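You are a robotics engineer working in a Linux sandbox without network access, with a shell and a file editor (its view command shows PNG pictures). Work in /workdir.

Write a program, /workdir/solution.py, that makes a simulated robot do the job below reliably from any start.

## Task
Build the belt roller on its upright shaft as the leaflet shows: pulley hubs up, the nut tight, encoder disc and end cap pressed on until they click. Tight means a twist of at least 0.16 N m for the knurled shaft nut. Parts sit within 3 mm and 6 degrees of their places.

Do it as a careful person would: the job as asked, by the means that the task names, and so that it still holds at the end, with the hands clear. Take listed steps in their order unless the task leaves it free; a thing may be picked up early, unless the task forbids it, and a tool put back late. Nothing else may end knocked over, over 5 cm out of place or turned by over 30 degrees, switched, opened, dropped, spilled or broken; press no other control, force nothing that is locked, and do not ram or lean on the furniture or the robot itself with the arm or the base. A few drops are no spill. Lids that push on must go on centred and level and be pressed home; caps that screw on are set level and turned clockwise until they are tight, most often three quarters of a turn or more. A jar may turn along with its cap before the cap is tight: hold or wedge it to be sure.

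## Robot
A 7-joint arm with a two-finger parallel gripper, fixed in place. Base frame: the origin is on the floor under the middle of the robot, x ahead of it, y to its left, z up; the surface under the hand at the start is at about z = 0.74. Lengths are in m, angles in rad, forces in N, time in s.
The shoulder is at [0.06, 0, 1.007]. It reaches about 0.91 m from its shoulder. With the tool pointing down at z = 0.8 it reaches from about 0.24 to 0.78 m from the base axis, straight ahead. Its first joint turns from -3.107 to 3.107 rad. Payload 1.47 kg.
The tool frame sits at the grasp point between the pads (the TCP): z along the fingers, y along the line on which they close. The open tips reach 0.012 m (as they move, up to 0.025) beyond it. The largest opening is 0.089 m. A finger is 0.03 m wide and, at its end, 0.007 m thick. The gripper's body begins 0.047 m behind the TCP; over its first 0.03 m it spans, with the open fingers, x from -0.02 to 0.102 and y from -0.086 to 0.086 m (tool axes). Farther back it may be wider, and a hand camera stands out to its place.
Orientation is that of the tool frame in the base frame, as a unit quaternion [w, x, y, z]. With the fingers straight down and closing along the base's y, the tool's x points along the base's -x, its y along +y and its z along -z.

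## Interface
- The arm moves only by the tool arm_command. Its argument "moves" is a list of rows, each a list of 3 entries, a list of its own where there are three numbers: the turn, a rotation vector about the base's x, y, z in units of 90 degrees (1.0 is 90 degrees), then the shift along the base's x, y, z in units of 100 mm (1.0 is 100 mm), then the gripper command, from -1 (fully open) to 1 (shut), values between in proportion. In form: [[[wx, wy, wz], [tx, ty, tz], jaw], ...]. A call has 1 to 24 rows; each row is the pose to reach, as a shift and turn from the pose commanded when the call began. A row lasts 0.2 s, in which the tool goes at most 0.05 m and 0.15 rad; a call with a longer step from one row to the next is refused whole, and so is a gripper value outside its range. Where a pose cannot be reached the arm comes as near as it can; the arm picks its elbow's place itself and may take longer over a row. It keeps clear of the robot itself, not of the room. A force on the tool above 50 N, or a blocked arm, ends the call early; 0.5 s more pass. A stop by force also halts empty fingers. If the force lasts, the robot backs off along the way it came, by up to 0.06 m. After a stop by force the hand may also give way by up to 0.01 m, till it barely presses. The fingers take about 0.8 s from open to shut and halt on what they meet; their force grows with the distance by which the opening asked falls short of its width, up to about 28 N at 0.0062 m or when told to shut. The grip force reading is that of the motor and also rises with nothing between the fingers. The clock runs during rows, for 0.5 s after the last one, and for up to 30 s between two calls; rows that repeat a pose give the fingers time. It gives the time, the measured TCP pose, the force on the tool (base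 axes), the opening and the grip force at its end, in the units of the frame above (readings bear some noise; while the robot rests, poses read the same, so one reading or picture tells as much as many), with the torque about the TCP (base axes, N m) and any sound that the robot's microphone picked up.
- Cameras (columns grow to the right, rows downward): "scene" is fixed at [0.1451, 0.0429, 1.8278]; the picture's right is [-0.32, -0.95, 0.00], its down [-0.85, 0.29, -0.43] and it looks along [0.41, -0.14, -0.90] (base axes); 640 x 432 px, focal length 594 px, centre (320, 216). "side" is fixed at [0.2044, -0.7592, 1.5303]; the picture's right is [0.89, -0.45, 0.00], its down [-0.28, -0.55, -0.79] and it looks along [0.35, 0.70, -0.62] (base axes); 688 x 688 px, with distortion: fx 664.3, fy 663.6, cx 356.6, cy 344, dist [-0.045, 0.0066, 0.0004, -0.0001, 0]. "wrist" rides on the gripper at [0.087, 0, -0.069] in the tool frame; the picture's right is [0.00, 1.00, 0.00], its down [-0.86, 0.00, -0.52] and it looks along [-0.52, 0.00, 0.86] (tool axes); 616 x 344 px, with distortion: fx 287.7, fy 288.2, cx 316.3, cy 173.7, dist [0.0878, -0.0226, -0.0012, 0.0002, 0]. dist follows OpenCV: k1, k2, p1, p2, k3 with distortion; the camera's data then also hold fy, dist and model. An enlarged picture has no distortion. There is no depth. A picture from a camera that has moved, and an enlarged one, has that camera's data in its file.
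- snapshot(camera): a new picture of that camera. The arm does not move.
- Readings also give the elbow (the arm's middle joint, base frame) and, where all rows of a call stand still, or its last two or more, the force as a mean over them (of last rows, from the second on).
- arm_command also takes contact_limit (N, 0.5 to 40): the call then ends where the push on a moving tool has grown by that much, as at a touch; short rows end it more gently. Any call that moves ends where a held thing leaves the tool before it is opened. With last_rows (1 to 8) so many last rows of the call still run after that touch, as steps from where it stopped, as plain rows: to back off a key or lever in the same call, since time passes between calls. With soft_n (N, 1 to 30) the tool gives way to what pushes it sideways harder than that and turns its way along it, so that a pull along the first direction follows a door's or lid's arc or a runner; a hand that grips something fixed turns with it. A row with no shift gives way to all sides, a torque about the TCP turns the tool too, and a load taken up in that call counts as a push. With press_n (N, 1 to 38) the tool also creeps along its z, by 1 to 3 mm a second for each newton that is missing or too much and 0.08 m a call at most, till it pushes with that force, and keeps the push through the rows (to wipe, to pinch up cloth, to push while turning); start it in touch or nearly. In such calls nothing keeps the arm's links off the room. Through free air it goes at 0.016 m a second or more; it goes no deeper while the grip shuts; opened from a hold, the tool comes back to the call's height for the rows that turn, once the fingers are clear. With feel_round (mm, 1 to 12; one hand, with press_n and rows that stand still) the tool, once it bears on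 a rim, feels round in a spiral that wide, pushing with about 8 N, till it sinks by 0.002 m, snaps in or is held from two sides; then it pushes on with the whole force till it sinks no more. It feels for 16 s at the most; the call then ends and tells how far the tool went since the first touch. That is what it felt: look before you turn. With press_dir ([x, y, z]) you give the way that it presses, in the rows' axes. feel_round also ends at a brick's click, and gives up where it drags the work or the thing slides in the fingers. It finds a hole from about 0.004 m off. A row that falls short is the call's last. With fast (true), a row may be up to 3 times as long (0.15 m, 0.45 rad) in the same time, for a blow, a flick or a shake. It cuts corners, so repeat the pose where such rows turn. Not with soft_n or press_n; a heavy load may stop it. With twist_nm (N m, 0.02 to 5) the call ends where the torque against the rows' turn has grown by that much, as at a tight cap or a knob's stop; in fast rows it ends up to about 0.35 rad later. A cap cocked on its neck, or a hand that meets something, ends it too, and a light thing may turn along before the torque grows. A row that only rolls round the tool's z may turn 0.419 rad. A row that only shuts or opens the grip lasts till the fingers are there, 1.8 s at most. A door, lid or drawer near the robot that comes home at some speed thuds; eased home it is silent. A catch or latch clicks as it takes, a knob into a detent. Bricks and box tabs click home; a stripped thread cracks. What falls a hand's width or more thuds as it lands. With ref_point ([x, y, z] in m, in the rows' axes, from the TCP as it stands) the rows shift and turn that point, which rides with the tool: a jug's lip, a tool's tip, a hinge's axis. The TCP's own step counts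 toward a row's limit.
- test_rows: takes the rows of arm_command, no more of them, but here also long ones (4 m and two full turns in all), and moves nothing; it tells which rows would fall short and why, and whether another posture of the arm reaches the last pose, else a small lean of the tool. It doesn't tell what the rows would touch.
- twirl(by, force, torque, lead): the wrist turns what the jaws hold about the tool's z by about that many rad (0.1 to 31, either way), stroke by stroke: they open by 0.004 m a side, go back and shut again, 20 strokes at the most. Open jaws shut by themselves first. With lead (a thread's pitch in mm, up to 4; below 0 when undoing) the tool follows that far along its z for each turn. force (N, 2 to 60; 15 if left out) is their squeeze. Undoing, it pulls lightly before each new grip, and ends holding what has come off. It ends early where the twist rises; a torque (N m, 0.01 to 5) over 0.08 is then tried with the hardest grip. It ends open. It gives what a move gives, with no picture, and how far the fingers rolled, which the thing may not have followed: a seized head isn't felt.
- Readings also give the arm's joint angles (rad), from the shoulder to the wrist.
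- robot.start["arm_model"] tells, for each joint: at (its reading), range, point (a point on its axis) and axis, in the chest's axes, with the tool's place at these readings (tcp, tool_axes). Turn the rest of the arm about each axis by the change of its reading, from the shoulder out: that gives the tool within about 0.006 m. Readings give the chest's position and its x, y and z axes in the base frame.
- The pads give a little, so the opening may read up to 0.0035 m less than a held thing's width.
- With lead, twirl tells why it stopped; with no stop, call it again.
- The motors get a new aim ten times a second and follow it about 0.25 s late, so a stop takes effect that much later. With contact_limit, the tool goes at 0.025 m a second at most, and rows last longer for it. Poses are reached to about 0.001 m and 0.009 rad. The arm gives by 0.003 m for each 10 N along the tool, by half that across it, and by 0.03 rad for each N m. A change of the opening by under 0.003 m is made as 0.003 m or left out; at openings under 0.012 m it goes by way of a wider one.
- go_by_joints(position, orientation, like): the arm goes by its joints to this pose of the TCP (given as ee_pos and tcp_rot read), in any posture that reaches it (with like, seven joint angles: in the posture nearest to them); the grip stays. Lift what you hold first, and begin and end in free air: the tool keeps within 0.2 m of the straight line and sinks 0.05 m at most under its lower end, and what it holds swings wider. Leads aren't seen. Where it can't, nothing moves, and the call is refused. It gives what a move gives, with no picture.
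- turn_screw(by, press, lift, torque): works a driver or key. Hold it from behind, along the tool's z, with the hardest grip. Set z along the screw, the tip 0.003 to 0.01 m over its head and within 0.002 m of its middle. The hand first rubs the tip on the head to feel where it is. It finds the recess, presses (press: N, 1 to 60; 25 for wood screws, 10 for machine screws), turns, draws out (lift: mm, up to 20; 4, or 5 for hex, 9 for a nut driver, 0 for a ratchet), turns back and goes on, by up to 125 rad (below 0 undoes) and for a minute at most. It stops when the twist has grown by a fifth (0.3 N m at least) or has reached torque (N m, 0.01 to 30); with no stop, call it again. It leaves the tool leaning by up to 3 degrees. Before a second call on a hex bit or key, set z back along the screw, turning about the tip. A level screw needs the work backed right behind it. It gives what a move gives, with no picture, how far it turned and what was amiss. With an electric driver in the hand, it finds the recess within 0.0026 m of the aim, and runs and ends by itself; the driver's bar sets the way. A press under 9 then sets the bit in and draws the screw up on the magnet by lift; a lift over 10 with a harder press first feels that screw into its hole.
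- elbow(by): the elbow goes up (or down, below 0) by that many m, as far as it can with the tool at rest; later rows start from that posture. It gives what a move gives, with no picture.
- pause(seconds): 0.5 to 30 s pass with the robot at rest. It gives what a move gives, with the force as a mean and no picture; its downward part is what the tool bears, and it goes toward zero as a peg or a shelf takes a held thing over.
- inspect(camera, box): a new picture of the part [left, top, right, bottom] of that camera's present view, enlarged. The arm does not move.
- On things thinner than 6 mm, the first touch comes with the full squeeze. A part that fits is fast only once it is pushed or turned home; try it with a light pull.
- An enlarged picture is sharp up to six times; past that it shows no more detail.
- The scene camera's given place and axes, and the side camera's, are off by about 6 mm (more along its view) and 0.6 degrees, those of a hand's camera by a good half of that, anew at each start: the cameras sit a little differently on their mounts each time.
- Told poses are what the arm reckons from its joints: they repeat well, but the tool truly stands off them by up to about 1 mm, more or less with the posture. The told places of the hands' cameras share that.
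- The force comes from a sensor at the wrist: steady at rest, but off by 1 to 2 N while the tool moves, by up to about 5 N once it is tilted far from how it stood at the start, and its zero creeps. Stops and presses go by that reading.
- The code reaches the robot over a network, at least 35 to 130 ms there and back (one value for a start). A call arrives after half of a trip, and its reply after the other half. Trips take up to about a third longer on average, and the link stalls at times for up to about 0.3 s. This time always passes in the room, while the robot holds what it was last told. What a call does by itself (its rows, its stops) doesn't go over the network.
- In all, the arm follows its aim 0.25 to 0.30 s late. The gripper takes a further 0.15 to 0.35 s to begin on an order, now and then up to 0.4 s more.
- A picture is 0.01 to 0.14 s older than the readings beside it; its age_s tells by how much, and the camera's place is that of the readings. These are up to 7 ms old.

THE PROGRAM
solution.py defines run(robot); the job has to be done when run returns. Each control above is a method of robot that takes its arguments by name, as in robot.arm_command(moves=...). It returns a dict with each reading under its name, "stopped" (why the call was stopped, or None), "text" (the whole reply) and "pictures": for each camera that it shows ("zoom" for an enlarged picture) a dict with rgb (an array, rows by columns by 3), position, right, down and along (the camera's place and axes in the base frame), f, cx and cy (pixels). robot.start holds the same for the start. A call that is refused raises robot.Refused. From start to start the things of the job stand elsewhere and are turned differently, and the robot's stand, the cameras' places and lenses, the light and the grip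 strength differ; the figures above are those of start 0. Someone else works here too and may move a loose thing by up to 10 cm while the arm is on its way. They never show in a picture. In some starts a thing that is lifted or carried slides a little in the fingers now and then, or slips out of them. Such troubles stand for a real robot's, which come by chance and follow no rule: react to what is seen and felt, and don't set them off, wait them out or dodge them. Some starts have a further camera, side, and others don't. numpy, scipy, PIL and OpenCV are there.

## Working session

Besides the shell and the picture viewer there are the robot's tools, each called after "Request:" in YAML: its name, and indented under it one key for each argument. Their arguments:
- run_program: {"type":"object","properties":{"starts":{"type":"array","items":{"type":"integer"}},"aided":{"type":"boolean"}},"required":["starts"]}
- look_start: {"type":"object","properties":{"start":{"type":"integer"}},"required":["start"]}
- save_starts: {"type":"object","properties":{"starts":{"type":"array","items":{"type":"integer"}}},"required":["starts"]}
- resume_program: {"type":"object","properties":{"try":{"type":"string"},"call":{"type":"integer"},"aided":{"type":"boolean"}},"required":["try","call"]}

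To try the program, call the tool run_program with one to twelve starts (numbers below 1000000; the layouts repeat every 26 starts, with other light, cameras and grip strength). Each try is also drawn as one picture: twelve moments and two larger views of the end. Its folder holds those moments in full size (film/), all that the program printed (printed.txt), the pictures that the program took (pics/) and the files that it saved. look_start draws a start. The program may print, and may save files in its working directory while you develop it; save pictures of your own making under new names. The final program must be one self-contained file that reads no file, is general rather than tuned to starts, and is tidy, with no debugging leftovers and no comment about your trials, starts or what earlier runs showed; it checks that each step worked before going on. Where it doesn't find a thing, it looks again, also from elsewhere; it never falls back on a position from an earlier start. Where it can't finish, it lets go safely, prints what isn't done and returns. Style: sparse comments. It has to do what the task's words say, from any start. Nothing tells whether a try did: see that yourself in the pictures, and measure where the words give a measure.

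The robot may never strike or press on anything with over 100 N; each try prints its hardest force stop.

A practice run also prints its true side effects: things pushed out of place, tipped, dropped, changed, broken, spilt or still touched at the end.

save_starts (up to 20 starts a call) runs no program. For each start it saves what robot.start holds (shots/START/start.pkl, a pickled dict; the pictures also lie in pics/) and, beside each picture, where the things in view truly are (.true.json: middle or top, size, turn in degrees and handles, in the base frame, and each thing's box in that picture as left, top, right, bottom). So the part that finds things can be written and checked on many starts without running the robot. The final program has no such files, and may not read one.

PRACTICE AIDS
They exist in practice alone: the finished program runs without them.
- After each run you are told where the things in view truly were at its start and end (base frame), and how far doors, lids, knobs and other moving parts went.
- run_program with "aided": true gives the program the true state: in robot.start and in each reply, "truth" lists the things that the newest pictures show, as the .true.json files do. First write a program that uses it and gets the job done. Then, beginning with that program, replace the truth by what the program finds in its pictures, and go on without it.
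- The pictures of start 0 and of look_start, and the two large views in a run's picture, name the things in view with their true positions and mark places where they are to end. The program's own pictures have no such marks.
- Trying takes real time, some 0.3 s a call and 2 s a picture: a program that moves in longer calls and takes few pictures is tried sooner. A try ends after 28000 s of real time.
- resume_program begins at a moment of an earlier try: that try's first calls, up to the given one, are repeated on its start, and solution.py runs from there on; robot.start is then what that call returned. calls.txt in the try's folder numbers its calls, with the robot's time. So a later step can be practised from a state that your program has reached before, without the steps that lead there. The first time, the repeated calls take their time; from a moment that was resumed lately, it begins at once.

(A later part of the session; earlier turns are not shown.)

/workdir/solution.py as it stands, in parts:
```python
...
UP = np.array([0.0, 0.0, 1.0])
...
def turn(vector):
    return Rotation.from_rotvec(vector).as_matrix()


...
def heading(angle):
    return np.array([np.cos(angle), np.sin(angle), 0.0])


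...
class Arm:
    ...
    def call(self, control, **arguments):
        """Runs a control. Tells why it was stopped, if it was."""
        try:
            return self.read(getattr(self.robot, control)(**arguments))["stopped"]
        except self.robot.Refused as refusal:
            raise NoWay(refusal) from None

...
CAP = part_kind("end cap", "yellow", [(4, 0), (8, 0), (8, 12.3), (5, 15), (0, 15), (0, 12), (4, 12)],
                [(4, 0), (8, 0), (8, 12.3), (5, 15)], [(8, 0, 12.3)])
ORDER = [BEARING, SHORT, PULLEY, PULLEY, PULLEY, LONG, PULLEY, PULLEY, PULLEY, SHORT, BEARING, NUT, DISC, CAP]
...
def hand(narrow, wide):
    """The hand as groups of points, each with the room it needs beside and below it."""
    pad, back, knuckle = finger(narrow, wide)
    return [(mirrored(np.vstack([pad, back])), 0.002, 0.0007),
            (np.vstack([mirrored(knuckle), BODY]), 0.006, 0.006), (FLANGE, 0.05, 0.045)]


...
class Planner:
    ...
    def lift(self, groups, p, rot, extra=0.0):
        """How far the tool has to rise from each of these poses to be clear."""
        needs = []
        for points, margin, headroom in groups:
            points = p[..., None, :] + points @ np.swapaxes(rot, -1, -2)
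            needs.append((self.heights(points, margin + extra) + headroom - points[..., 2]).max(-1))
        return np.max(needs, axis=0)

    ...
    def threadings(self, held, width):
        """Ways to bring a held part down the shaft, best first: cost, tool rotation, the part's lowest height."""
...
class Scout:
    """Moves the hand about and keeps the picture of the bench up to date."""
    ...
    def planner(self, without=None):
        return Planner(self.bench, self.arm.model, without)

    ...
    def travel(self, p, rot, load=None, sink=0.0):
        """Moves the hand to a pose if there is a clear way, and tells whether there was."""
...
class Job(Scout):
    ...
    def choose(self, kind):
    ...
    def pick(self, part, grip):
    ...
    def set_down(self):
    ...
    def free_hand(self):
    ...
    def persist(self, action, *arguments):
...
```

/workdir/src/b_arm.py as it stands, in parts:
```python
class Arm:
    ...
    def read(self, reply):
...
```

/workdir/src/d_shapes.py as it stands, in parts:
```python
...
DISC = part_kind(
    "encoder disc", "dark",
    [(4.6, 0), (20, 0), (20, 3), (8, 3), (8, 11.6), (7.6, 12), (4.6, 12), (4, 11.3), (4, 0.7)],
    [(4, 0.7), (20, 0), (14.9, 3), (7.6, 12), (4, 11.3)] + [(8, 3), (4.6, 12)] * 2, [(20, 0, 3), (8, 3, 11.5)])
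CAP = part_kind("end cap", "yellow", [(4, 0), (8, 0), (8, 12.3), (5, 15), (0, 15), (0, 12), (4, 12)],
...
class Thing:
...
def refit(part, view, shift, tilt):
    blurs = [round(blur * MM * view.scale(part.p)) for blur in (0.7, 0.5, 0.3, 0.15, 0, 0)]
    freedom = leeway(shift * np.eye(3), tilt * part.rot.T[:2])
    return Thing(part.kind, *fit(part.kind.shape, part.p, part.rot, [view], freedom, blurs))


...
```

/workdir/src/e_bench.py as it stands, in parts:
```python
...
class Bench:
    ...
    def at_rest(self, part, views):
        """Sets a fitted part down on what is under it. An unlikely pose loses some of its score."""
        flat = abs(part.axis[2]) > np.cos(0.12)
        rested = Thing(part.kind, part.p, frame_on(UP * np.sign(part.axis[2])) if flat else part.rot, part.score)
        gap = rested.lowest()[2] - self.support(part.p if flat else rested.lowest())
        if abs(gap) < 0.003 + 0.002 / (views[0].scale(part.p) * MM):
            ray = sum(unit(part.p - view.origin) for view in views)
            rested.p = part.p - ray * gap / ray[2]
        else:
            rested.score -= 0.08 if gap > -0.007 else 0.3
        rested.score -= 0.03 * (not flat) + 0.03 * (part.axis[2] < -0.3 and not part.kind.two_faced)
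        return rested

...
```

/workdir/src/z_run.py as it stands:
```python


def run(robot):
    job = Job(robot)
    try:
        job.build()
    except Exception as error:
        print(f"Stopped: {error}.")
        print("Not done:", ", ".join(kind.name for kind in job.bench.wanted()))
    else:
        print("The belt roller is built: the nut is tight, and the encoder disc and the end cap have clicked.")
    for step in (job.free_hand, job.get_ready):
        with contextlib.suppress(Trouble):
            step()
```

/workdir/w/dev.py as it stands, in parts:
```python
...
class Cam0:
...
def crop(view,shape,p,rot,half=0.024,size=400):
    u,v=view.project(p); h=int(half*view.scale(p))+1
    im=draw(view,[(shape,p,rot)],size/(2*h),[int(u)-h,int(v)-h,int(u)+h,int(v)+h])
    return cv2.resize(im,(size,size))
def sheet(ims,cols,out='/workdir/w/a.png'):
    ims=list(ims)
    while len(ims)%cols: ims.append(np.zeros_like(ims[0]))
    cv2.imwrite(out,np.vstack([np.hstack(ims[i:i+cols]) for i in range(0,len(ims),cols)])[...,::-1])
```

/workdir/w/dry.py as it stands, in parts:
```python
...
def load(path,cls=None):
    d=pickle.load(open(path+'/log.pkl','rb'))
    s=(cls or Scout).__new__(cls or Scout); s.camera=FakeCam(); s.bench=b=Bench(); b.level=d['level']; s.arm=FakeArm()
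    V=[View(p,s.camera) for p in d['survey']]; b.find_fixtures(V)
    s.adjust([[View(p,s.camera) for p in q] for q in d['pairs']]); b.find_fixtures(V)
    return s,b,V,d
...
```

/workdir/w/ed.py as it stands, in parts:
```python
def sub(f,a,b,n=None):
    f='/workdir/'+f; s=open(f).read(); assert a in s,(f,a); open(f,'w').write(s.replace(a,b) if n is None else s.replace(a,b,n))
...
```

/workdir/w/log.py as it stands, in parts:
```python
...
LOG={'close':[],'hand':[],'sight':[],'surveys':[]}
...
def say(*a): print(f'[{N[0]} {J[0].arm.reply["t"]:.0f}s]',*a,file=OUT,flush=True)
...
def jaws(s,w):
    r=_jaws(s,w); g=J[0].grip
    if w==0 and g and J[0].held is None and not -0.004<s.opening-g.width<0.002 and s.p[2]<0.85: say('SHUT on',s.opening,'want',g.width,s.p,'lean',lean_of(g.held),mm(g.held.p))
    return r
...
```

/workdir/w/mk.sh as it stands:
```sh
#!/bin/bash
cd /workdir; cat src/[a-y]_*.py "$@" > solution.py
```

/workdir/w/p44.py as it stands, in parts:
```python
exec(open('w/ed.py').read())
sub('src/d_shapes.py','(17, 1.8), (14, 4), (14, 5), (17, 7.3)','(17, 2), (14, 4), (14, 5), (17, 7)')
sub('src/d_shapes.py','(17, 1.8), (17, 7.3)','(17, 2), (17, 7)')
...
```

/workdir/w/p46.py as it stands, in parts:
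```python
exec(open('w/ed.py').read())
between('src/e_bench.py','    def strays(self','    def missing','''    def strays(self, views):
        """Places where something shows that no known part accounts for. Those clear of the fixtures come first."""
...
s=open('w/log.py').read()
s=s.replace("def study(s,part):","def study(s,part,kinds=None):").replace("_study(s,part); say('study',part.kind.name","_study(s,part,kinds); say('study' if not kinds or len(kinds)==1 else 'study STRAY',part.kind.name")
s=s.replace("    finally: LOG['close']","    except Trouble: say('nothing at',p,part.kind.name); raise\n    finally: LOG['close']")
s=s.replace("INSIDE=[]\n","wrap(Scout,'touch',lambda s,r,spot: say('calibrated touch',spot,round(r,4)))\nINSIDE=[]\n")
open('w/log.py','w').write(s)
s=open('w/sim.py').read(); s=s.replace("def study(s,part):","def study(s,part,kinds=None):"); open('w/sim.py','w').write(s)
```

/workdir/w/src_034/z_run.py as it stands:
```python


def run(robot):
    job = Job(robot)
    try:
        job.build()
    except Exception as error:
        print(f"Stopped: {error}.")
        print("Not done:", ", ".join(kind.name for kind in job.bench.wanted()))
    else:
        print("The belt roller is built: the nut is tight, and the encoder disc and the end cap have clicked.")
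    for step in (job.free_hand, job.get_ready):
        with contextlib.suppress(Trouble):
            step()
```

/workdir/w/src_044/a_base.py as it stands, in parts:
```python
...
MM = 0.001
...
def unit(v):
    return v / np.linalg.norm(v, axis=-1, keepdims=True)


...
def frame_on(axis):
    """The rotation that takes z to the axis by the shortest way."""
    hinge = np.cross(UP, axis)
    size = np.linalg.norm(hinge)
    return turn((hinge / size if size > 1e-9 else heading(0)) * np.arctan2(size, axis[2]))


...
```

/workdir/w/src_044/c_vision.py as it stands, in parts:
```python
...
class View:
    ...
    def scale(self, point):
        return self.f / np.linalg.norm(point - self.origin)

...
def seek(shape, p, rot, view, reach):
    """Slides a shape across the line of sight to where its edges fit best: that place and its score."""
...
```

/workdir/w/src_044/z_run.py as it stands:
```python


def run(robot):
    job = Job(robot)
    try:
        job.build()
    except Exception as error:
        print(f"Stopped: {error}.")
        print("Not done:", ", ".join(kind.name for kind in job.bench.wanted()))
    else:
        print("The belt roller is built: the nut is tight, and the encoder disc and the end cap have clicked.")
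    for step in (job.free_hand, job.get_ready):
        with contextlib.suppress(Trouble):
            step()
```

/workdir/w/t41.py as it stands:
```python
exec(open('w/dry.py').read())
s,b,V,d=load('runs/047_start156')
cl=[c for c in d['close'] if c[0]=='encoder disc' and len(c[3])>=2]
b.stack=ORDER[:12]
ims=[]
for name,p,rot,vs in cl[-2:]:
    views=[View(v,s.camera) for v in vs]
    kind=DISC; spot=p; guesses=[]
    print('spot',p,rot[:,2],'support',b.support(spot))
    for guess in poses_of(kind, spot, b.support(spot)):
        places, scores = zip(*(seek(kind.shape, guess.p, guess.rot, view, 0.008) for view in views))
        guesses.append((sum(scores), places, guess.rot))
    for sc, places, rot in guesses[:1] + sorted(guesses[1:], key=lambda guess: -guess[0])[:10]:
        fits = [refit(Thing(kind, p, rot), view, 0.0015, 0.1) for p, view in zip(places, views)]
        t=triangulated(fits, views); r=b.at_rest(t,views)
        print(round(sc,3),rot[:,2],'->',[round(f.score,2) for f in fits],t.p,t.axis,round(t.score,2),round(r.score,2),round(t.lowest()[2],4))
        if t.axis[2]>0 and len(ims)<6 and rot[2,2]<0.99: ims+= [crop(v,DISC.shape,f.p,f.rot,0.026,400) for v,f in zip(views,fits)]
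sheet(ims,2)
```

```bash
cd /workdir && cp -r src w/src_047 && export OMP_NUM_THREADS=1 && P=044_,035_,047_ python w/bench.py o | tail -1 | tr ';' '\n' | grep encoder; python - <<'E'
exec(open('w/ed.py').read())
sub('src/d_shapes.py','''    [(4.6, 0), (20, 0), (20, 3), (8, 3), (8, 11.6), (7.6, 12), (4.6, 12), (4, 11.3), (4, 0.7)],
    [(4, 0.7), (20, 0), (14.9, 3), (7.6, 12), (4, 11.3)] + [(8, 3), (4.6, 12)] * 2, [(20, 0, 3), (8, 3, 11.5)])''',
'''    [(4.6, 0), (20, 0), (20, 2.6), (19.6, 3), (8, 3), (8, 11.6), (7.6, 12), (4.6, 12), (4, 11.3), (4, 0.7)],
    [(4, 0.7), (20, 0), (19.6, 3), (14.9, 3), (7.6, 12), (4, 11.3)] + [(8, 3), (4.6, 12)] * 2,
    [(20, 0, 3), (8, 3, 11.5)])''')
sub('src/e_bench.py','''        if abs(gap) < 0.003 + 0.002 / (views[0].scale(part.p) * MM):''','''        doubt = 0.003 + 0.002 / (views[0].scale(part.p) * MM)
        if abs(gap) < doubt:''')
sub('src/e_bench.py','0.08 if gap > -0.007 else 0.3','0.08 if gap > -1.5 * doubt else 0.3')
E
python w/t41.py;  P=044_,035_,047_ python w/bench.py o | tail -1 | tr ';' '\n' | grep encoder
```

```text
 on encoder disc n12 0.43/0.44/0.45/0.48
 pre encoder disc n13 0.25/0.29/0.34/0.39
spot [ 0.6911 -0.1001  0.742 ] [-0.2742  0.0059 -0.9617] support 0.7398458333333333
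0.58 [0. 0. 1.] -> [0.3, 0.29, 0.24, 0.29] [ 0.6939 -0.1     0.7512] [ 0.2634 -0.0009  0.9647] 0.29 0.26 0.7401
1.36 [-0.342   0.     -0.9397] -> [0.4, 0.46, 0.45, 0.36] [ 0.6913 -0.0998  0.7418] [-0.2725 -0.0066 -0.9621] 0.45 0.09 0.734
1.163 [ 0.2588 -0.      0.9659] -> [0.3, 0.29, 0.24, 0.29] [ 0.6939 -0.1     0.7512] [ 0.2652 -0.0008  0.9642] 0.29 0.26 0.7401
1.003 [-0.2418  0.2418 -0.9397] -> [0.4, 0.47, 0.28, 0.23] [ 0.6913 -0.0997  0.7406] [-0.2928  0.0401 -0.9553] 0.43 0.07 0.7326
0.926 [-0.2418 -0.2418 -0.9397] -> [0.37, 0.47, 0.18, 0.38] [ 0.6912 -0.1001  0.7412] [-0.2919 -0.031  -0.9559] 0.42 0.06 0.7333
0.877 [ 0. -0. -1.] -> [0.41, 0.13, 0.44, 0.41] [ 0.6915 -0.0999  0.7424] [-0.2406  0.0055 -0.9706] 0.42 0.28 0.7348
0.812 [ 0.     -0.342  -0.9397] -> [0.2, 0.17, 0.13, 0.21] [ 0.6929 -0.1046  0.7391] [-0.087  -0.353  -0.9316] 0.17 -0.19 0.7308
0.806 [ 0.      0.342  -0.9397] -> [0.23, 0.18, 0.18, 0.18] [ 0.6926 -0.0971  0.7408] [-0.0669  0.3527 -0.9333] 0.19 -0.17 0.7325
0.762 [-0.5567  0.3214 -0.766 ] -> [0.22, 0.16, 0.17, 0.23] [ 0.6895 -0.0985  0.7406] [-0.4505  0.193  -0.8716] 0.21 -0.15 0.7316
0.748 [-0.3214  0.5567 -0.766 ] -> [0.48, 0.14, 0.15, 0.13] [ 0.6929 -0.099   0.7472] [-0.2255  0.658  -0.7184] 0.29 0.15 0.7357
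0.748 [-0.6428  0.     -0.766 ] -> [0.39, 0.17, 0.19, 0.21] [ 0.6903 -0.0995  0.7392] [-0.4049  0.0115 -0.9143] 0.29 -0.07 0.7307
spot [ 0.6943 -0.1     0.7506] [ 0.2448 -0.0223  0.9693] support 0.7398458333333333
0.627 [0. 0. 1.] -> [0.37, 0.29, 0.28, 0.25] [ 0.6938 -0.1     0.7513] [0.264  0.0001 0.9645] 0.33 0.3 0.7402
1.299 [-0.342   0.     -0.9397] -> [0.47, 0.36, 0.48, 0.45] [ 0.6913 -0.1     0.742 ] [-0.2736  0.0031 -0.9618] 0.47 0.11 0.7341
1.147 [ 0.2588 -0.      0.9659] -> [0.36, 0.29, 0.28, 0.25] [ 0.6938 -0.1     0.7514] [0.2642 0.0009 0.9645] 0.32 0.29 0.7403
0.987 [-0.2418  0.2418 -0.9397] -> [0.48, 0.25, 0.22, 0.32] [ 0.6909 -0.0995  0.7417] [-0.2867  0.148  -0.9465] 0.38 0.02 0.7336
0.976 [-0.2418 -0.2418 -0.9397] -> [0.38, 0.35, 0.33, 0.18] [ 0.691  -0.1002  0.7406] [-0.2707 -0.0763 -0.9596] 0.36 0.0 0.7327
0.899 [ 0. -0. -1.] -> [0.37, 0.36, 0.47, 0.44] [ 0.6914 -0.0999  0.7417] [-0.2721 -0.0368 -0.9616] 0.46 0.1 0.7338
0.894 [ 0.     -0.342  -0.9397] -> [0.38, 0.18, 0.19, 0.12] [ 0.6919 -0.1013  0.7405] [-0.1462 -0.2189 -0.9647] 0.24 -0.12 0.7327
0.819 [ 0.      0.342  -0.9397] -> [0.2, 0.26, 0.19, 0.15] [ 0.6924 -0.0978  0.74  ] [-0.0899  0.2099 -0.9736] 0.17 -0.19 0.7324
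0.764 [ 0.      0.6428 -0.766 ] -> [0.15, 0.45, 0.11, 0.17] [ 0.6922 -0.0979  0.7444] [-0.1993  0.6488 -0.7344] 0.29 -0.07 0.7333
0.757 [ 0.183  -0.183   0.9659] -> [0.37, 0.3, 0.27, 0.25] [ 0.6938 -0.1     0.7513] [0.2656 0.0019 0.9641] 0.33 0.3 0.7402
0.745 [ 0.2418 -0.2418 -0.9397] -> [0.23, 0.15, 0.16, 0.13] [ 0.6961 -0.1013  0.7385] [ 0.2098 -0.1628 -0.9641] 0.11 -0.25 0.7307
 on encoder disc n12 0.45/0.46/0.47/0.50
 pre encoder disc n13 0.24/0.29/0.34/0.38
```

```bash
cd /workdir && export OMP_NUM_THREADS=1 && cat > w/t43.py <<'E'
exec(open('w/dry.py').read())
D=pickle.load(open('w/disc.pkl','rb'))
path,p,vs,e,l,m,pl,bo,t=D[0]
views=[View(v,Cam0(e)) for v in vs]
p=np.array([0.6939,-0.1,0.7513]); R=frame_on(unit(np.array([0.264,0,0.9645])))
ims=[]
for v in views:
    f=refit(Thing(DISC,seek(DISC.shape,p,R,v,0.005)[0],R),v,0.0015,0.1); s0=f.score
    for k in range(4): f=refit(f,v,0.003,0.1)
    print(round(s0,2),round(f.score,2),f.p,f.axis,v.scale(p)*MM, (f.p-p)@unit(p-v.origin))
    ims.append(crop(v,DISC.shape,f.p,f.rot,0.023,700))
sheet(ims,2)
E
python w/t43.py; tail -5 runs/047_start156/calls.txt
```

```text
0.36 0.36 [ 0.6941 -0.0996  0.7526] [0.2668 0.     0.9637] 5.391628021887389 -0.0013031321251744175
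0.29 0.29 [ 0.6944 -0.1004  0.7521] [0.2604 0.     0.9655] 5.3757750287068795 -0.0009578345727994318
0.28 0.28 [ 0.6936 -0.0999  0.7514] [0.2697 0.003  0.9629] 5.389076668056138 -0.0002296050325024976
0.25 0.25 [ 0.6941 -0.1001  0.7514] [0.2632 0.0013 0.9647] 5.440110758297226 -0.0001120194428293589
1934 3070.1 s arm_command
1935 3070.2 s inspect
1936 3073.6 s arm_command
1937 3074.7 s arm_command
1938 3075.6 s go_by_joints
```

View /workdir/w/a.png

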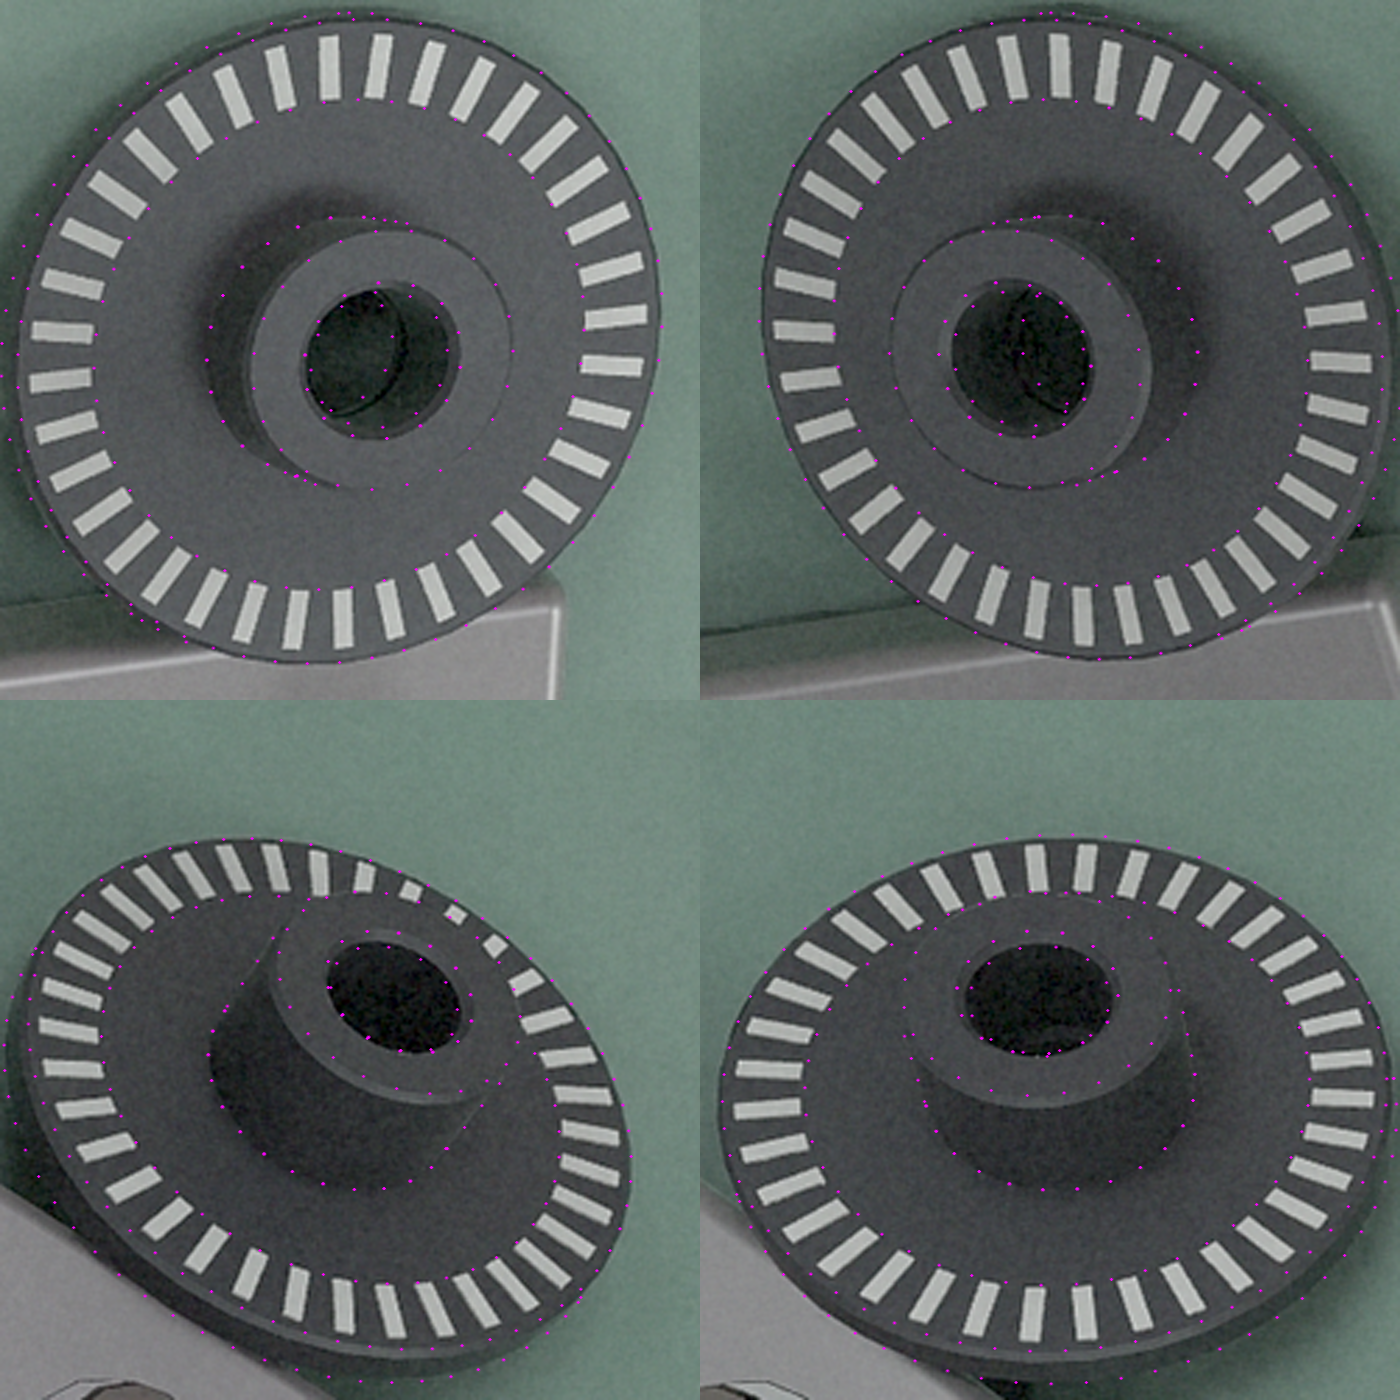

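```bash
cd /workdir && cat > w/drop2.py <<'E'


RNG=np.random.default_rng(); LOG['drops']=[]; TRUE={}
_read=Arm.read
def read(s,reply):
    for t in reply.get('truth') or []:
        if isinstance(t,dict): TRUE[t['name']]=t
    return _read(s,reply)
Arm.read=read
class Spy:
    def __init__(s,r): s.r=r
    def __getattr__(s,n):
        f=getattr(s.r,n)
        if n!='inspect': return f
        def g(**k):
            r=f(**k); T=r.get('truth') or []
            for t in (T.get('things',[]) if isinstance(T,dict) else T): TRUE[t['name']]=t
            return r
        return g
_study2=Scout.study
def study2(s,part,kinds=None):
    try: _study2(s,part,kinds)
    finally:
        t=TRUE.get({DISC:'encoder disc',CAP:'shaft end cap'}.get(part.kind))
        if t:
            say('   truth',t['centre'],t.get('tilt')); LOG['drops'].append((part.kind.name,t,len(LOG['close'])-1))
Scout.study=study2
def drop(s):
    held=s.held
    for _ in range(8):
        a=RNG.uniform(0,2*np.pi)
        at=s.bench.tip+RNG.uniform(0.05,0.12)*heading(a); at[2]=RNG.uniform(0.82,1.0)
        for _,rot,low in itertools.islice(s.planner().threadings(held,s.grip.width),3):
            rot=turn(heading(RNG.uniform(0,7))*RNG.uniform(0,0.5))@rot
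            if s.planner().lift(hand(0.04,0.04),at-rot@held.p,rot,0.005)<0 and s.travel(at-rot@held.p,rot,held):
                s.arm.jaws(s.grip.width+0.004); s.held=None; s.arm.call('pause',seconds=1.5)
                say('DROP',held.kind.name,at); return
    s.set_down()
def build(s):
    s.arm.robot=Spy(s.arm.robot)
    s.persist(s.prepare)
    s.bench.wanted=lambda: [DISC,CAP]+ORDER[:12]
    s.will_be_trapped=lambda part: False
    for kind in [DISC]*7+[CAP]*4:
        s.bench.wanted=lambda: [kind]+[k for k in ORDER if k is not kind]
        for n in range(4):
            try:
                s.pick(*s.choose(kind))
                if not s.grip.direct: s.set_down(); continue
                drop(s); s.persist(s.survey); break
            except Trouble as e:
                s.free_hand(); s.persist(s.survey)
        else: say('GAVE UP',kind.name)
Job.build=build
E
w/mk.sh src/z_run.py w/log.py w/drop2.py; python -c "import ast;ast.parse(open('/workdir/solution.py').read())"
```

```text
(no output)
```

Request:
run_program:
  starts: [156,157,164]
  aided: true

```text
start 156: the program ran to its end; ended at 2334 s after 1444 calls; force stops 0; side effects: none; picture: runs/048_start156/film.png
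truly, at the start (base frame, m): ball bearing middle [0.472, -0.226, 0.744], turned -63.0 degrees; short spacer middle [0.518, 0.016, 0.745], turned 128.0 degrees; belt pulley middle [0.59, 0.228, 0.748], turned 149.0 degrees; belt pulley middle [0.446, -0.007, 0.748], turned -28.0 degrees; belt pulley middle [0.714, 0.053, 0.756], turned 46.0 degrees; long spacer middle [0.628, -0.422, 0.751], turned 159.0 degrees; belt pulley middle [0.564, 0.159, 0.748], turned -158.0 degrees; belt pulley middle [0.534, -0.124, 0.748], turned 177.0 degrees; belt pulley middle [0.397, 0.097, 0.748], turned -39.0 degrees; short spacer middle [0.733, -0.019, 0.745], turned 19.0 degrees; ball bearing middle [0.426, -0.104, 0.744], turned -44.0 degrees; knurled shaft nut middle [0.723, -0.129, 0.746], turned 4.0 degrees; encoder disc middle [0.515, 0.075, 0.746], turned -103.0 degrees; shaft end cap middle [0.571, 0.051, 0.747], turned -111.0 degrees
truly, at the end (base frame, m): 
The belt roller is built: the nut is tight, and the encoder disc and the end cap have clicked.

start 157: the program ran to its end; ended at 11653 s after 7079 calls; force stops 0; side effects: none; picture: runs/048_start157/film.png
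truly, at the start (base frame, m): ball bearing middle [0.621, -0.017, 0.744], turned 19.0 degrees; short spacer middle [0.764, -0.089, 0.745], turned 128.0 degrees; belt pulley middle [0.6, -0.123, 0.748], turned -14.0 degrees; belt pulley middle [0.564, -0.038, 0.748], turned 113.0 degrees; belt pulley middle [0.532, -0.1, 0.748], turned -86.0 degrees; long spacer middle [0.662, -0.396, 0.751], turned -91.0 degrees; belt pulley middle [0.571, 0.25, 0.748], turned 145.0 degrees; belt pulley middle [0.802, 0.135, 0.748], turned -21.0 degrees; belt pulley middle [0.709, 0.064, 0.756], turned 78.0 degrees; short spacer middle [0.573, -0.196, 0.745], turned -60.0 degrees; ball bearing middle [0.729, -0.455, 0.744], turned -135.0 degrees; knurled shaft nut middle [0.679, -0.146, 0.746], turned -177.0 degrees; encoder disc middle [0.747, -0.017, 0.746], turned -137.0 degrees; shaft end cap middle [0.544, -0.269, 0.747], turned -16.0 degrees
truly, at the end (base frame, m): ball bearing middle [0.621, -0.017, 0.744], turned 19.0 degrees; short spacer middle [0.486, -0.035, 0.745], turned -75.0 degrees; belt pulley middle [0.6, -0.123, 0.748], turned -14.0 degrees; belt pulley middle [0.564, -0.038, 0.748], turned 113.0 degrees; belt pulley middle [0.532, -0.1, 0.748], turned -86.0 degrees; long spacer middle [0.662, -0.396, 0.751], turned -91.0 degrees; belt pulley middle [0.571, 0.25, 0.748], turned 145.0 degrees; belt pulley middle [0.802, 0.135, 0.748], turned -21.0 degrees; belt pulley middle [0.709, 0.065, 0.756], turned 77.0 degrees; short spacer middle [0.573, -0.196, 0.745], turned -60.0 degrees; ball bearing middle [0.729, -0.455, 0.744], turned -135.0 degrees; knurled shaft nut middle [0.679, -0.146, 0.746], turned -177.0 degrees; encoder disc middle [0.454, -0.108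, 0.76], turned -13.0 degrees; shaft end cap middle [0.744, -0.07, 0.748], turned 25.0 degrees
The belt roller is built: the nut is tight, and the encoder disc and the end cap have clicked.

start 164: the program ran to its end; ended at 2002 s after 1257 calls; force stops 0; side effects: none; picture: runs/048_start164/film.png
truly, at the start (base frame, m): ball bearing middle [0.476, 0.006, 0.744], turned -13.0 degrees; short spacer middle [0.523, -0.139, 0.745], turned -134.0 degrees; belt pulley middle [0.434, 0.061, 0.748], turned 27.0 degrees; belt pulley middle [0.464, 0.153, 0.748], turned -67.0 degrees; belt pulley middle [0.49, 0.213, 0.748], turned 18.0 degrees; long spacer middle [0.711, -0.089, 0.751], turned 54.0 degrees; belt pulley middle [0.604, 0.109, 0.756], turned 156.0 degrees; belt pulley middle [0.504, -0.061, 0.748], turned -146.0 degrees; belt pulley middle [0.753, 0.067, 0.748], turned 114.0 degrees; short spacer middle [0.534, -0.259, 0.745], turned -63.0 degrees; ball bearing middle [0.727, -0.29, 0.752], turned -25.0 degrees; knurled shaft nut middle [0.589, -0.056, 0.753], turned -19.0 degrees; encoder disc middle [0.499, -0.197, 0.746], turned -76.0 degrees; shaft end cap middle [0.469, -0.117, 0.747], turned -2.0 degrees
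truly, at the end (base frame, m): 
The belt roller is built: the nut is tight, and the encoder disc and the end cap have clicked.
```

```bash
cd /workdir; for s in 156 164 157; do echo == $s; grep -E "DROP|GAVE|study (STRAY )?(enc|end)|truth|set down|TROUBLE in (choose|pick|look)|SHUT" runs/048_start$s/trace.txt | sed 's/moved.*score/score/; s/^\[\([0-9]*\) [0-9]*s\]/\1/' | awk '/truth/{printf " |%s\n",substr($0,index($0,"truth")+5); next} /study/{printf "%s",$0; next} {print}' | cut -c1-150 | awk '{k=$0; sub(/^[0-9]+ /,"",k); if (k!=p) print; p=k}' | head -48; done
```

```text
== 156
103 study encoder disc [0.5152 0.0744 0.7457] score 0.41 tilt 0 | [0.515, 0.075, 0.746] 0
109 study encoder disc [0.5153 0.0743 0.7457] score 0.43 tilt 0 | [0.515, 0.075, 0.746] 0
125 DROP encoder disc [ 0.6895 -0.03    0.9481]
161 study encoder disc [0.7433 0.0355 0.7475] score 0.45 tilt 165 | [0.743, 0.036, 0.748] 162
167 study encoder disc [0.7435 0.0351 0.7476] score 0.45 tilt 163 | [0.743, 0.036, 0.748] 162
183 set down encoder disc [ 0.505 -0.054  0.76 ]
 | [0.492, -0.07, 0.746] 180
200 TROUBLE in choose the encoder disc is not where it was seen
235 study encoder disc [ 0.4924 -0.0706  0.7457] score 0.56 tilt 180 | [0.492, -0.07, 0.746] 180
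240 study encoder disc [ 0.4924 -0.0706  0.7457] score 0.54 tilt 180 | [0.492, -0.07, 0.746] 180
258 set down encoder disc [0.4752 0.0703 0.7599]
 | [0.475, 0.091, 0.746] 180
272 TROUBLE in choose the encoder disc is not where it was seen
307 study encoder disc [0.4753 0.0906 0.7457] score 0.54 tilt 180 | [0.475, 0.091, 0.746] 180
307 GAVE UP encoder disc
313 study encoder disc [0.4755 0.0906 0.7457] score 0.55 tilt 180 | [0.475, 0.091, 0.746] 180
328 set down encoder disc [ 0.5049 -0.0543  0.7583]
 | [0.512, -0.036, 0.746] 180
343 TROUBLE in choose the encoder disc is not where it was seen
378 study encoder disc [ 0.5121 -0.0361  0.7457] score 0.54 tilt 180 | [0.512, -0.036, 0.746] 180
384 study encoder disc [ 0.512  -0.0361  0.7457] score 0.56 tilt 180 | [0.512, -0.036, 0.746] 180
401 set down encoder disc [0.4747 0.0708 0.76  ]
 | [0.47, 0.092, 0.746] 180
418 TROUBLE in choose the encoder disc is not where it was seen
453 study encoder disc [0.47   0.0912 0.7457] score 0.55 tilt 180 | [0.47, 0.092, 0.746] 180
453 GAVE UP encoder disc
459 study encoder disc [0.47   0.0914 0.7457] score 0.53 tilt 180 | [0.47, 0.092, 0.746] 180
475 set down encoder disc [ 0.5056 -0.0552  0.759 ]
 | [0.507, -0.035, 0.746] 180
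491 TROUBLE in choose the encoder disc is not where it was seen
526 study encoder disc [ 0.5077 -0.0353  0.7457] score 0.53 tilt 180 | [0.507, -0.035, 0.746] 180
531 study encoder disc [ 0.5076 -0.0354  0.7457] score 0.54 tilt 180 | [0.507, -0.035, 0.746] 180
546 set down encoder disc [0.4757 0.0696 0.7589]
 | [0.467, 0.091, 0.749] 154
562 TROUBLE in choose the encoder disc is not where it was seen
597 study encoder disc [0.467  0.0876 0.7457] score 0.52 tilt 180 | [0.467, 0.091, 0.749] 154
597 GAVE UP encoder disc
603 study encoder disc [0.467  0.0877 0.7457] score 0.54 tilt 180 | [0.467, 0.091, 0.749] 154
619 set down encoder disc [ 0.5043 -0.0554  0.7595]
 | [0.508, -0.031, 0.749] 149
632 TROUBLE in choose the encoder disc is not where it was seen
666 study encoder disc [ 0.5053 -0.0355  0.7457] score 0.55 tilt 180 | [0.508, -0.031, 0.749] 149
672 study encoder disc [ 0.5053 -0.0351  0.7457] score 0.55 tilt 180 | [0.508, -0.031, 0.749] 149
688 set down encoder disc [0.4747 0.0701 0.7593]
 | [0.469, 0.091, 0.746] 180
704 TROUBLE in choose the encoder disc is not where it was seen
739 study encoder disc [0.4693 0.0902 0.7457] score 0.53 tilt 180 | [0.469, 0.091, 0.746] 180
739 GAVE UP encoder disc
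== 164
101 study encoder disc [ 0.4996 -0.1964  0.7459] score 0.49 tilt 0 | [0.499, -0.197, 0.746] 0
118 DROP encoder disc [ 0.6375 -0.1684  0.965 ]
153 study encoder disc [ 0.6732 -0.1453  0.7459] score 0.53 tilt 180 | [0.673, -0.146, 0.746] 180
159 study encoder disc [ 0.6731 -0.1454  0.7459] score 0.52 tilt 180 | [0.673, -0.146, 0.746] 180
175 set down encoder disc [ 0.4249 -0.055   0.7593]
 | [0.406, -0.064, 0.746] 180
188 TROUBLE in choose the encoder disc is not where it was seen
222 study encoder disc [ 0.407  -0.064   0.7459] score 0.54 tilt 180 | [0.406, -0.064, 0.746] 180
228 study encoder disc [ 0.407  -0.064   0.7459] score 0.53 tilt 180 | [0.406, -0.064, 0.746] 180
245 set down encoder disc [0.51   0.0746 0.7597]
 | [0.507, 0.099, 0.749] 149
259 TROUBLE in choose the encoder disc is not where it was seen
293 study encoder disc [0.51   0.0957 0.7459] score 0.57 tilt 180 | [0.507, 0.099, 0.749] 149
293 GAVE UP encoder disc
299 study encoder disc [0.5102 0.0959 0.7459] score 0.57 tilt 180 | [0.507, 0.099, 0.749] 149
316 set down encoder disc [ 0.4245 -0.0548  0.7592]
 | [0.425, -0.056, 0.76] 91
335 TROUBLE in choose the encoder disc is not where it was seen
370 study encoder disc [ 0.4239 -0.0349  0.7459] score 0.55 tilt 180 | [0.425, -0.056, 0.76] 91
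376 study encoder disc [ 0.424  -0.035   0.7459] score 0.53 tilt 180 | [0.425, -0.056, 0.76] 91
423 study encoder disc [ 0.4247 -0.0508  0.7459] score 0.52 tilt 180 | [0.423, -0.035, 0.791] 180
429 study encoder disc [ 0.4246 -0.0507  0.7459] score 0.52 tilt 180 | [0.423, -0.035, 0.791] 180
447 set down encoder disc [ 0.4005 -0.1245  0.7596]
447 GAVE UP encoder disc
 | [0.41, -0.107, 0.746] 180
461 TROUBLE in choose the encoder disc is not where it was seen
496 study encoder disc [ 0.4103 -0.1069  0.7459] score 0.54 tilt 180 | [0.41, -0.107, 0.746] 180
502 study encoder disc [ 0.4106 -0.1069  0.7459] score 0.56 tilt 180 | [0.41, -0.107, 0.746] 180
517 set down encoder disc [ 0.4096 -0.0303  0.7597]
 | [0.403, -0.007, 0.746] 180
531 TROUBLE in choose the encoder disc is not where it was seen
566 study encoder disc [ 0.4035 -0.0069  0.7459] score 0.54 tilt 180 | [0.403, -0.007, 0.746] 180
572 study encoder disc [ 0.4035 -0.0071  0.7459] score 0.55 tilt 180 | [0.403, -0.007, 0.746] 180
589 set down encoder disc [ 0.4054 -0.0847  0.7592]
589 GAVE UP encoder disc
 | [0.405, -0.085, 0.759] 90
603 TROUBLE in choose the encoder disc is not where it was seen
638 study encoder disc [ 0.4118 -0.0654  0.7459] score 0.53 tilt 180 | [0.405, -0.085, 0.759] 90
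644 study encoder disc [ 0.4119 -0.0653  0.7459] score 0.53 tilt 180 | [0.405, -0.085, 0.759] 90
659 set down encoder disc [0.5102 0.0744 0.7594]
 | [0.507, 0.099, 0.749] 150
673 TROUBLE in choose the encoder disc is not where it was seen
708 study encoder disc [0.5059 0.0954 0.7459] score 0.53 tilt 180 | [0.507, 0.099, 0.749] 150
714 study encoder disc [0.5062 0.0956 0.7459] score 0.54 tilt 180 | [0.507, 0.099, 0.749] 150
730 set down encoder disc [ 0.4254 -0.0543  0.7594]
730 GAVE UP encoder disc
 | [0.428, -0.035, 0.746] 180
744 TROUBLE in choose the encoder disc is not where it was seen
== 157
107 study encoder disc [ 0.7463 -0.0166  0.7454] score 0.48 tilt 0 | [0.747, -0.017, 0.746] 0
123 DROP encoder disc [ 0.7367 -0.077   0.9635]
169 study encoder disc [ 0.7443 -0.0712  0.7504] score 0.30 tilt 15 | [0.744, -0.072, 0.751] 15
187 study encoder disc [ 0.7443 -0.0711  0.7505] score 0.30 tilt 15 | [0.744, -0.072, 0.751] 15
191 TROUBLE in pick no clear way leads there
236 study encoder disc [ 0.7443 -0.0714  0.7504] score 0.31 tilt 15 | [0.744, -0.072, 0.751] 15
252 study encoder disc [ 0.744  -0.0714  0.7504] score 0.31 tilt 15 | [0.744, -0.072, 0.751] 15
268 DROP encoder disc [ 0.7637 -0.0889  0.8256]
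314 study encoder disc [ 0.7536 -0.0651  0.7508] score 0.33 tilt 16 | [0.754, -0.066, 0.751] 16
337 study encoder disc [ 0.7532 -0.0654  0.7508] score 0.32 tilt 16 | [0.754, -0.066, 0.751] 16
352 DROP encoder disc [0.6288 0.0071 0.8595]
387 study encoder disc [0.6113 0.0607 0.7454] score 0.56 tilt 180 | [0.612, 0.06, 0.746] 180
392 study encoder disc [0.6113 0.0606 0.7454] score 0.54 tilt 180 | [0.612, 0.06, 0.746] 180
407 set down encoder disc [ 0.4858 -0.0347  0.7586]
 | [0.49, -0.015, 0.746] 180
424 TROUBLE in choose the encoder disc is not where it was seen
459 study encoder disc [ 0.4894 -0.0147  0.7454] score 0.53 tilt 180 | [0.49, -0.015, 0.746] 180
464 study encoder disc [ 0.4892 -0.0149  0.7454] score 0.55 tilt 180 | [0.49, -0.015, 0.746] 180
482 set down encoder disc [ 0.4553 -0.0852  0.7595]
 | [0.453, -0.066, 0.746] 180
501 TROUBLE in choose the encoder disc is not where it was seen
536 study encoder disc [ 0.4527 -0.0651  0.7454] score 0.53 tilt 180 | [0.453, -0.066, 0.746] 180
536 GAVE UP encoder disc
542 study encoder disc [ 0.4528 -0.065   0.7454] score 0.54 tilt 180 | [0.453, -0.066, 0.746] 180
557 set down encoder disc [0.4944 0.005  0.7596]
 | [0.497, 0.024, 0.746] 180
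571 TROUBLE in choose the encoder disc is not where it was seen
606 study encoder disc [0.4961 0.024  0.7454] score 0.55 tilt 180 | [0.497, 0.024, 0.746] 180
612 study encoder disc [0.4961 0.0239 0.7454] score 0.55 tilt 180 | [0.497, 0.024, 0.746] 180
630 set down encoder disc [ 0.4704 -0.05    0.7592]
 | [0.472, -0.031, 0.746] 180
649 TROUBLE in choose the encoder disc is not where it was seen
684 study encoder disc [ 0.4715 -0.0305  0.7454] score 0.53 tilt 180 | [0.472, -0.031, 0.746] 180
684 GAVE UP encoder disc
690 study encoder disc [ 0.4713 -0.0304  0.7454] score 0.53 tilt 180 | [0.472, -0.031, 0.746] 180
706 set down encoder disc [ 0.4555 -0.1091  0.7602]
 | [0.454, -0.108, 0.76] 91
720 TROUBLE in choose the encoder disc is not where it was seen
 | [0.454, -0.108, 0.76] 91
990 TROUBLE in choose no encoder disc is in sight that the fingers can get at
 | [0.454, -0.108, 0.76] 91
1327 TROUBLE in choose no encoder disc is in sight that the fingers can get at
 | [0.454, -0.108, 0.76] 91
1639 GAVE UP encoder disc
1639 TROUBLE in choose no encoder disc is in sight that the fingers can get at
 | [0.454, -0.108, 0.76] 91
2003 TROUBLE in choose no encoder disc is in sight that the fingers can get at
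 | [0.454, -0.108, 0.76] 91
```

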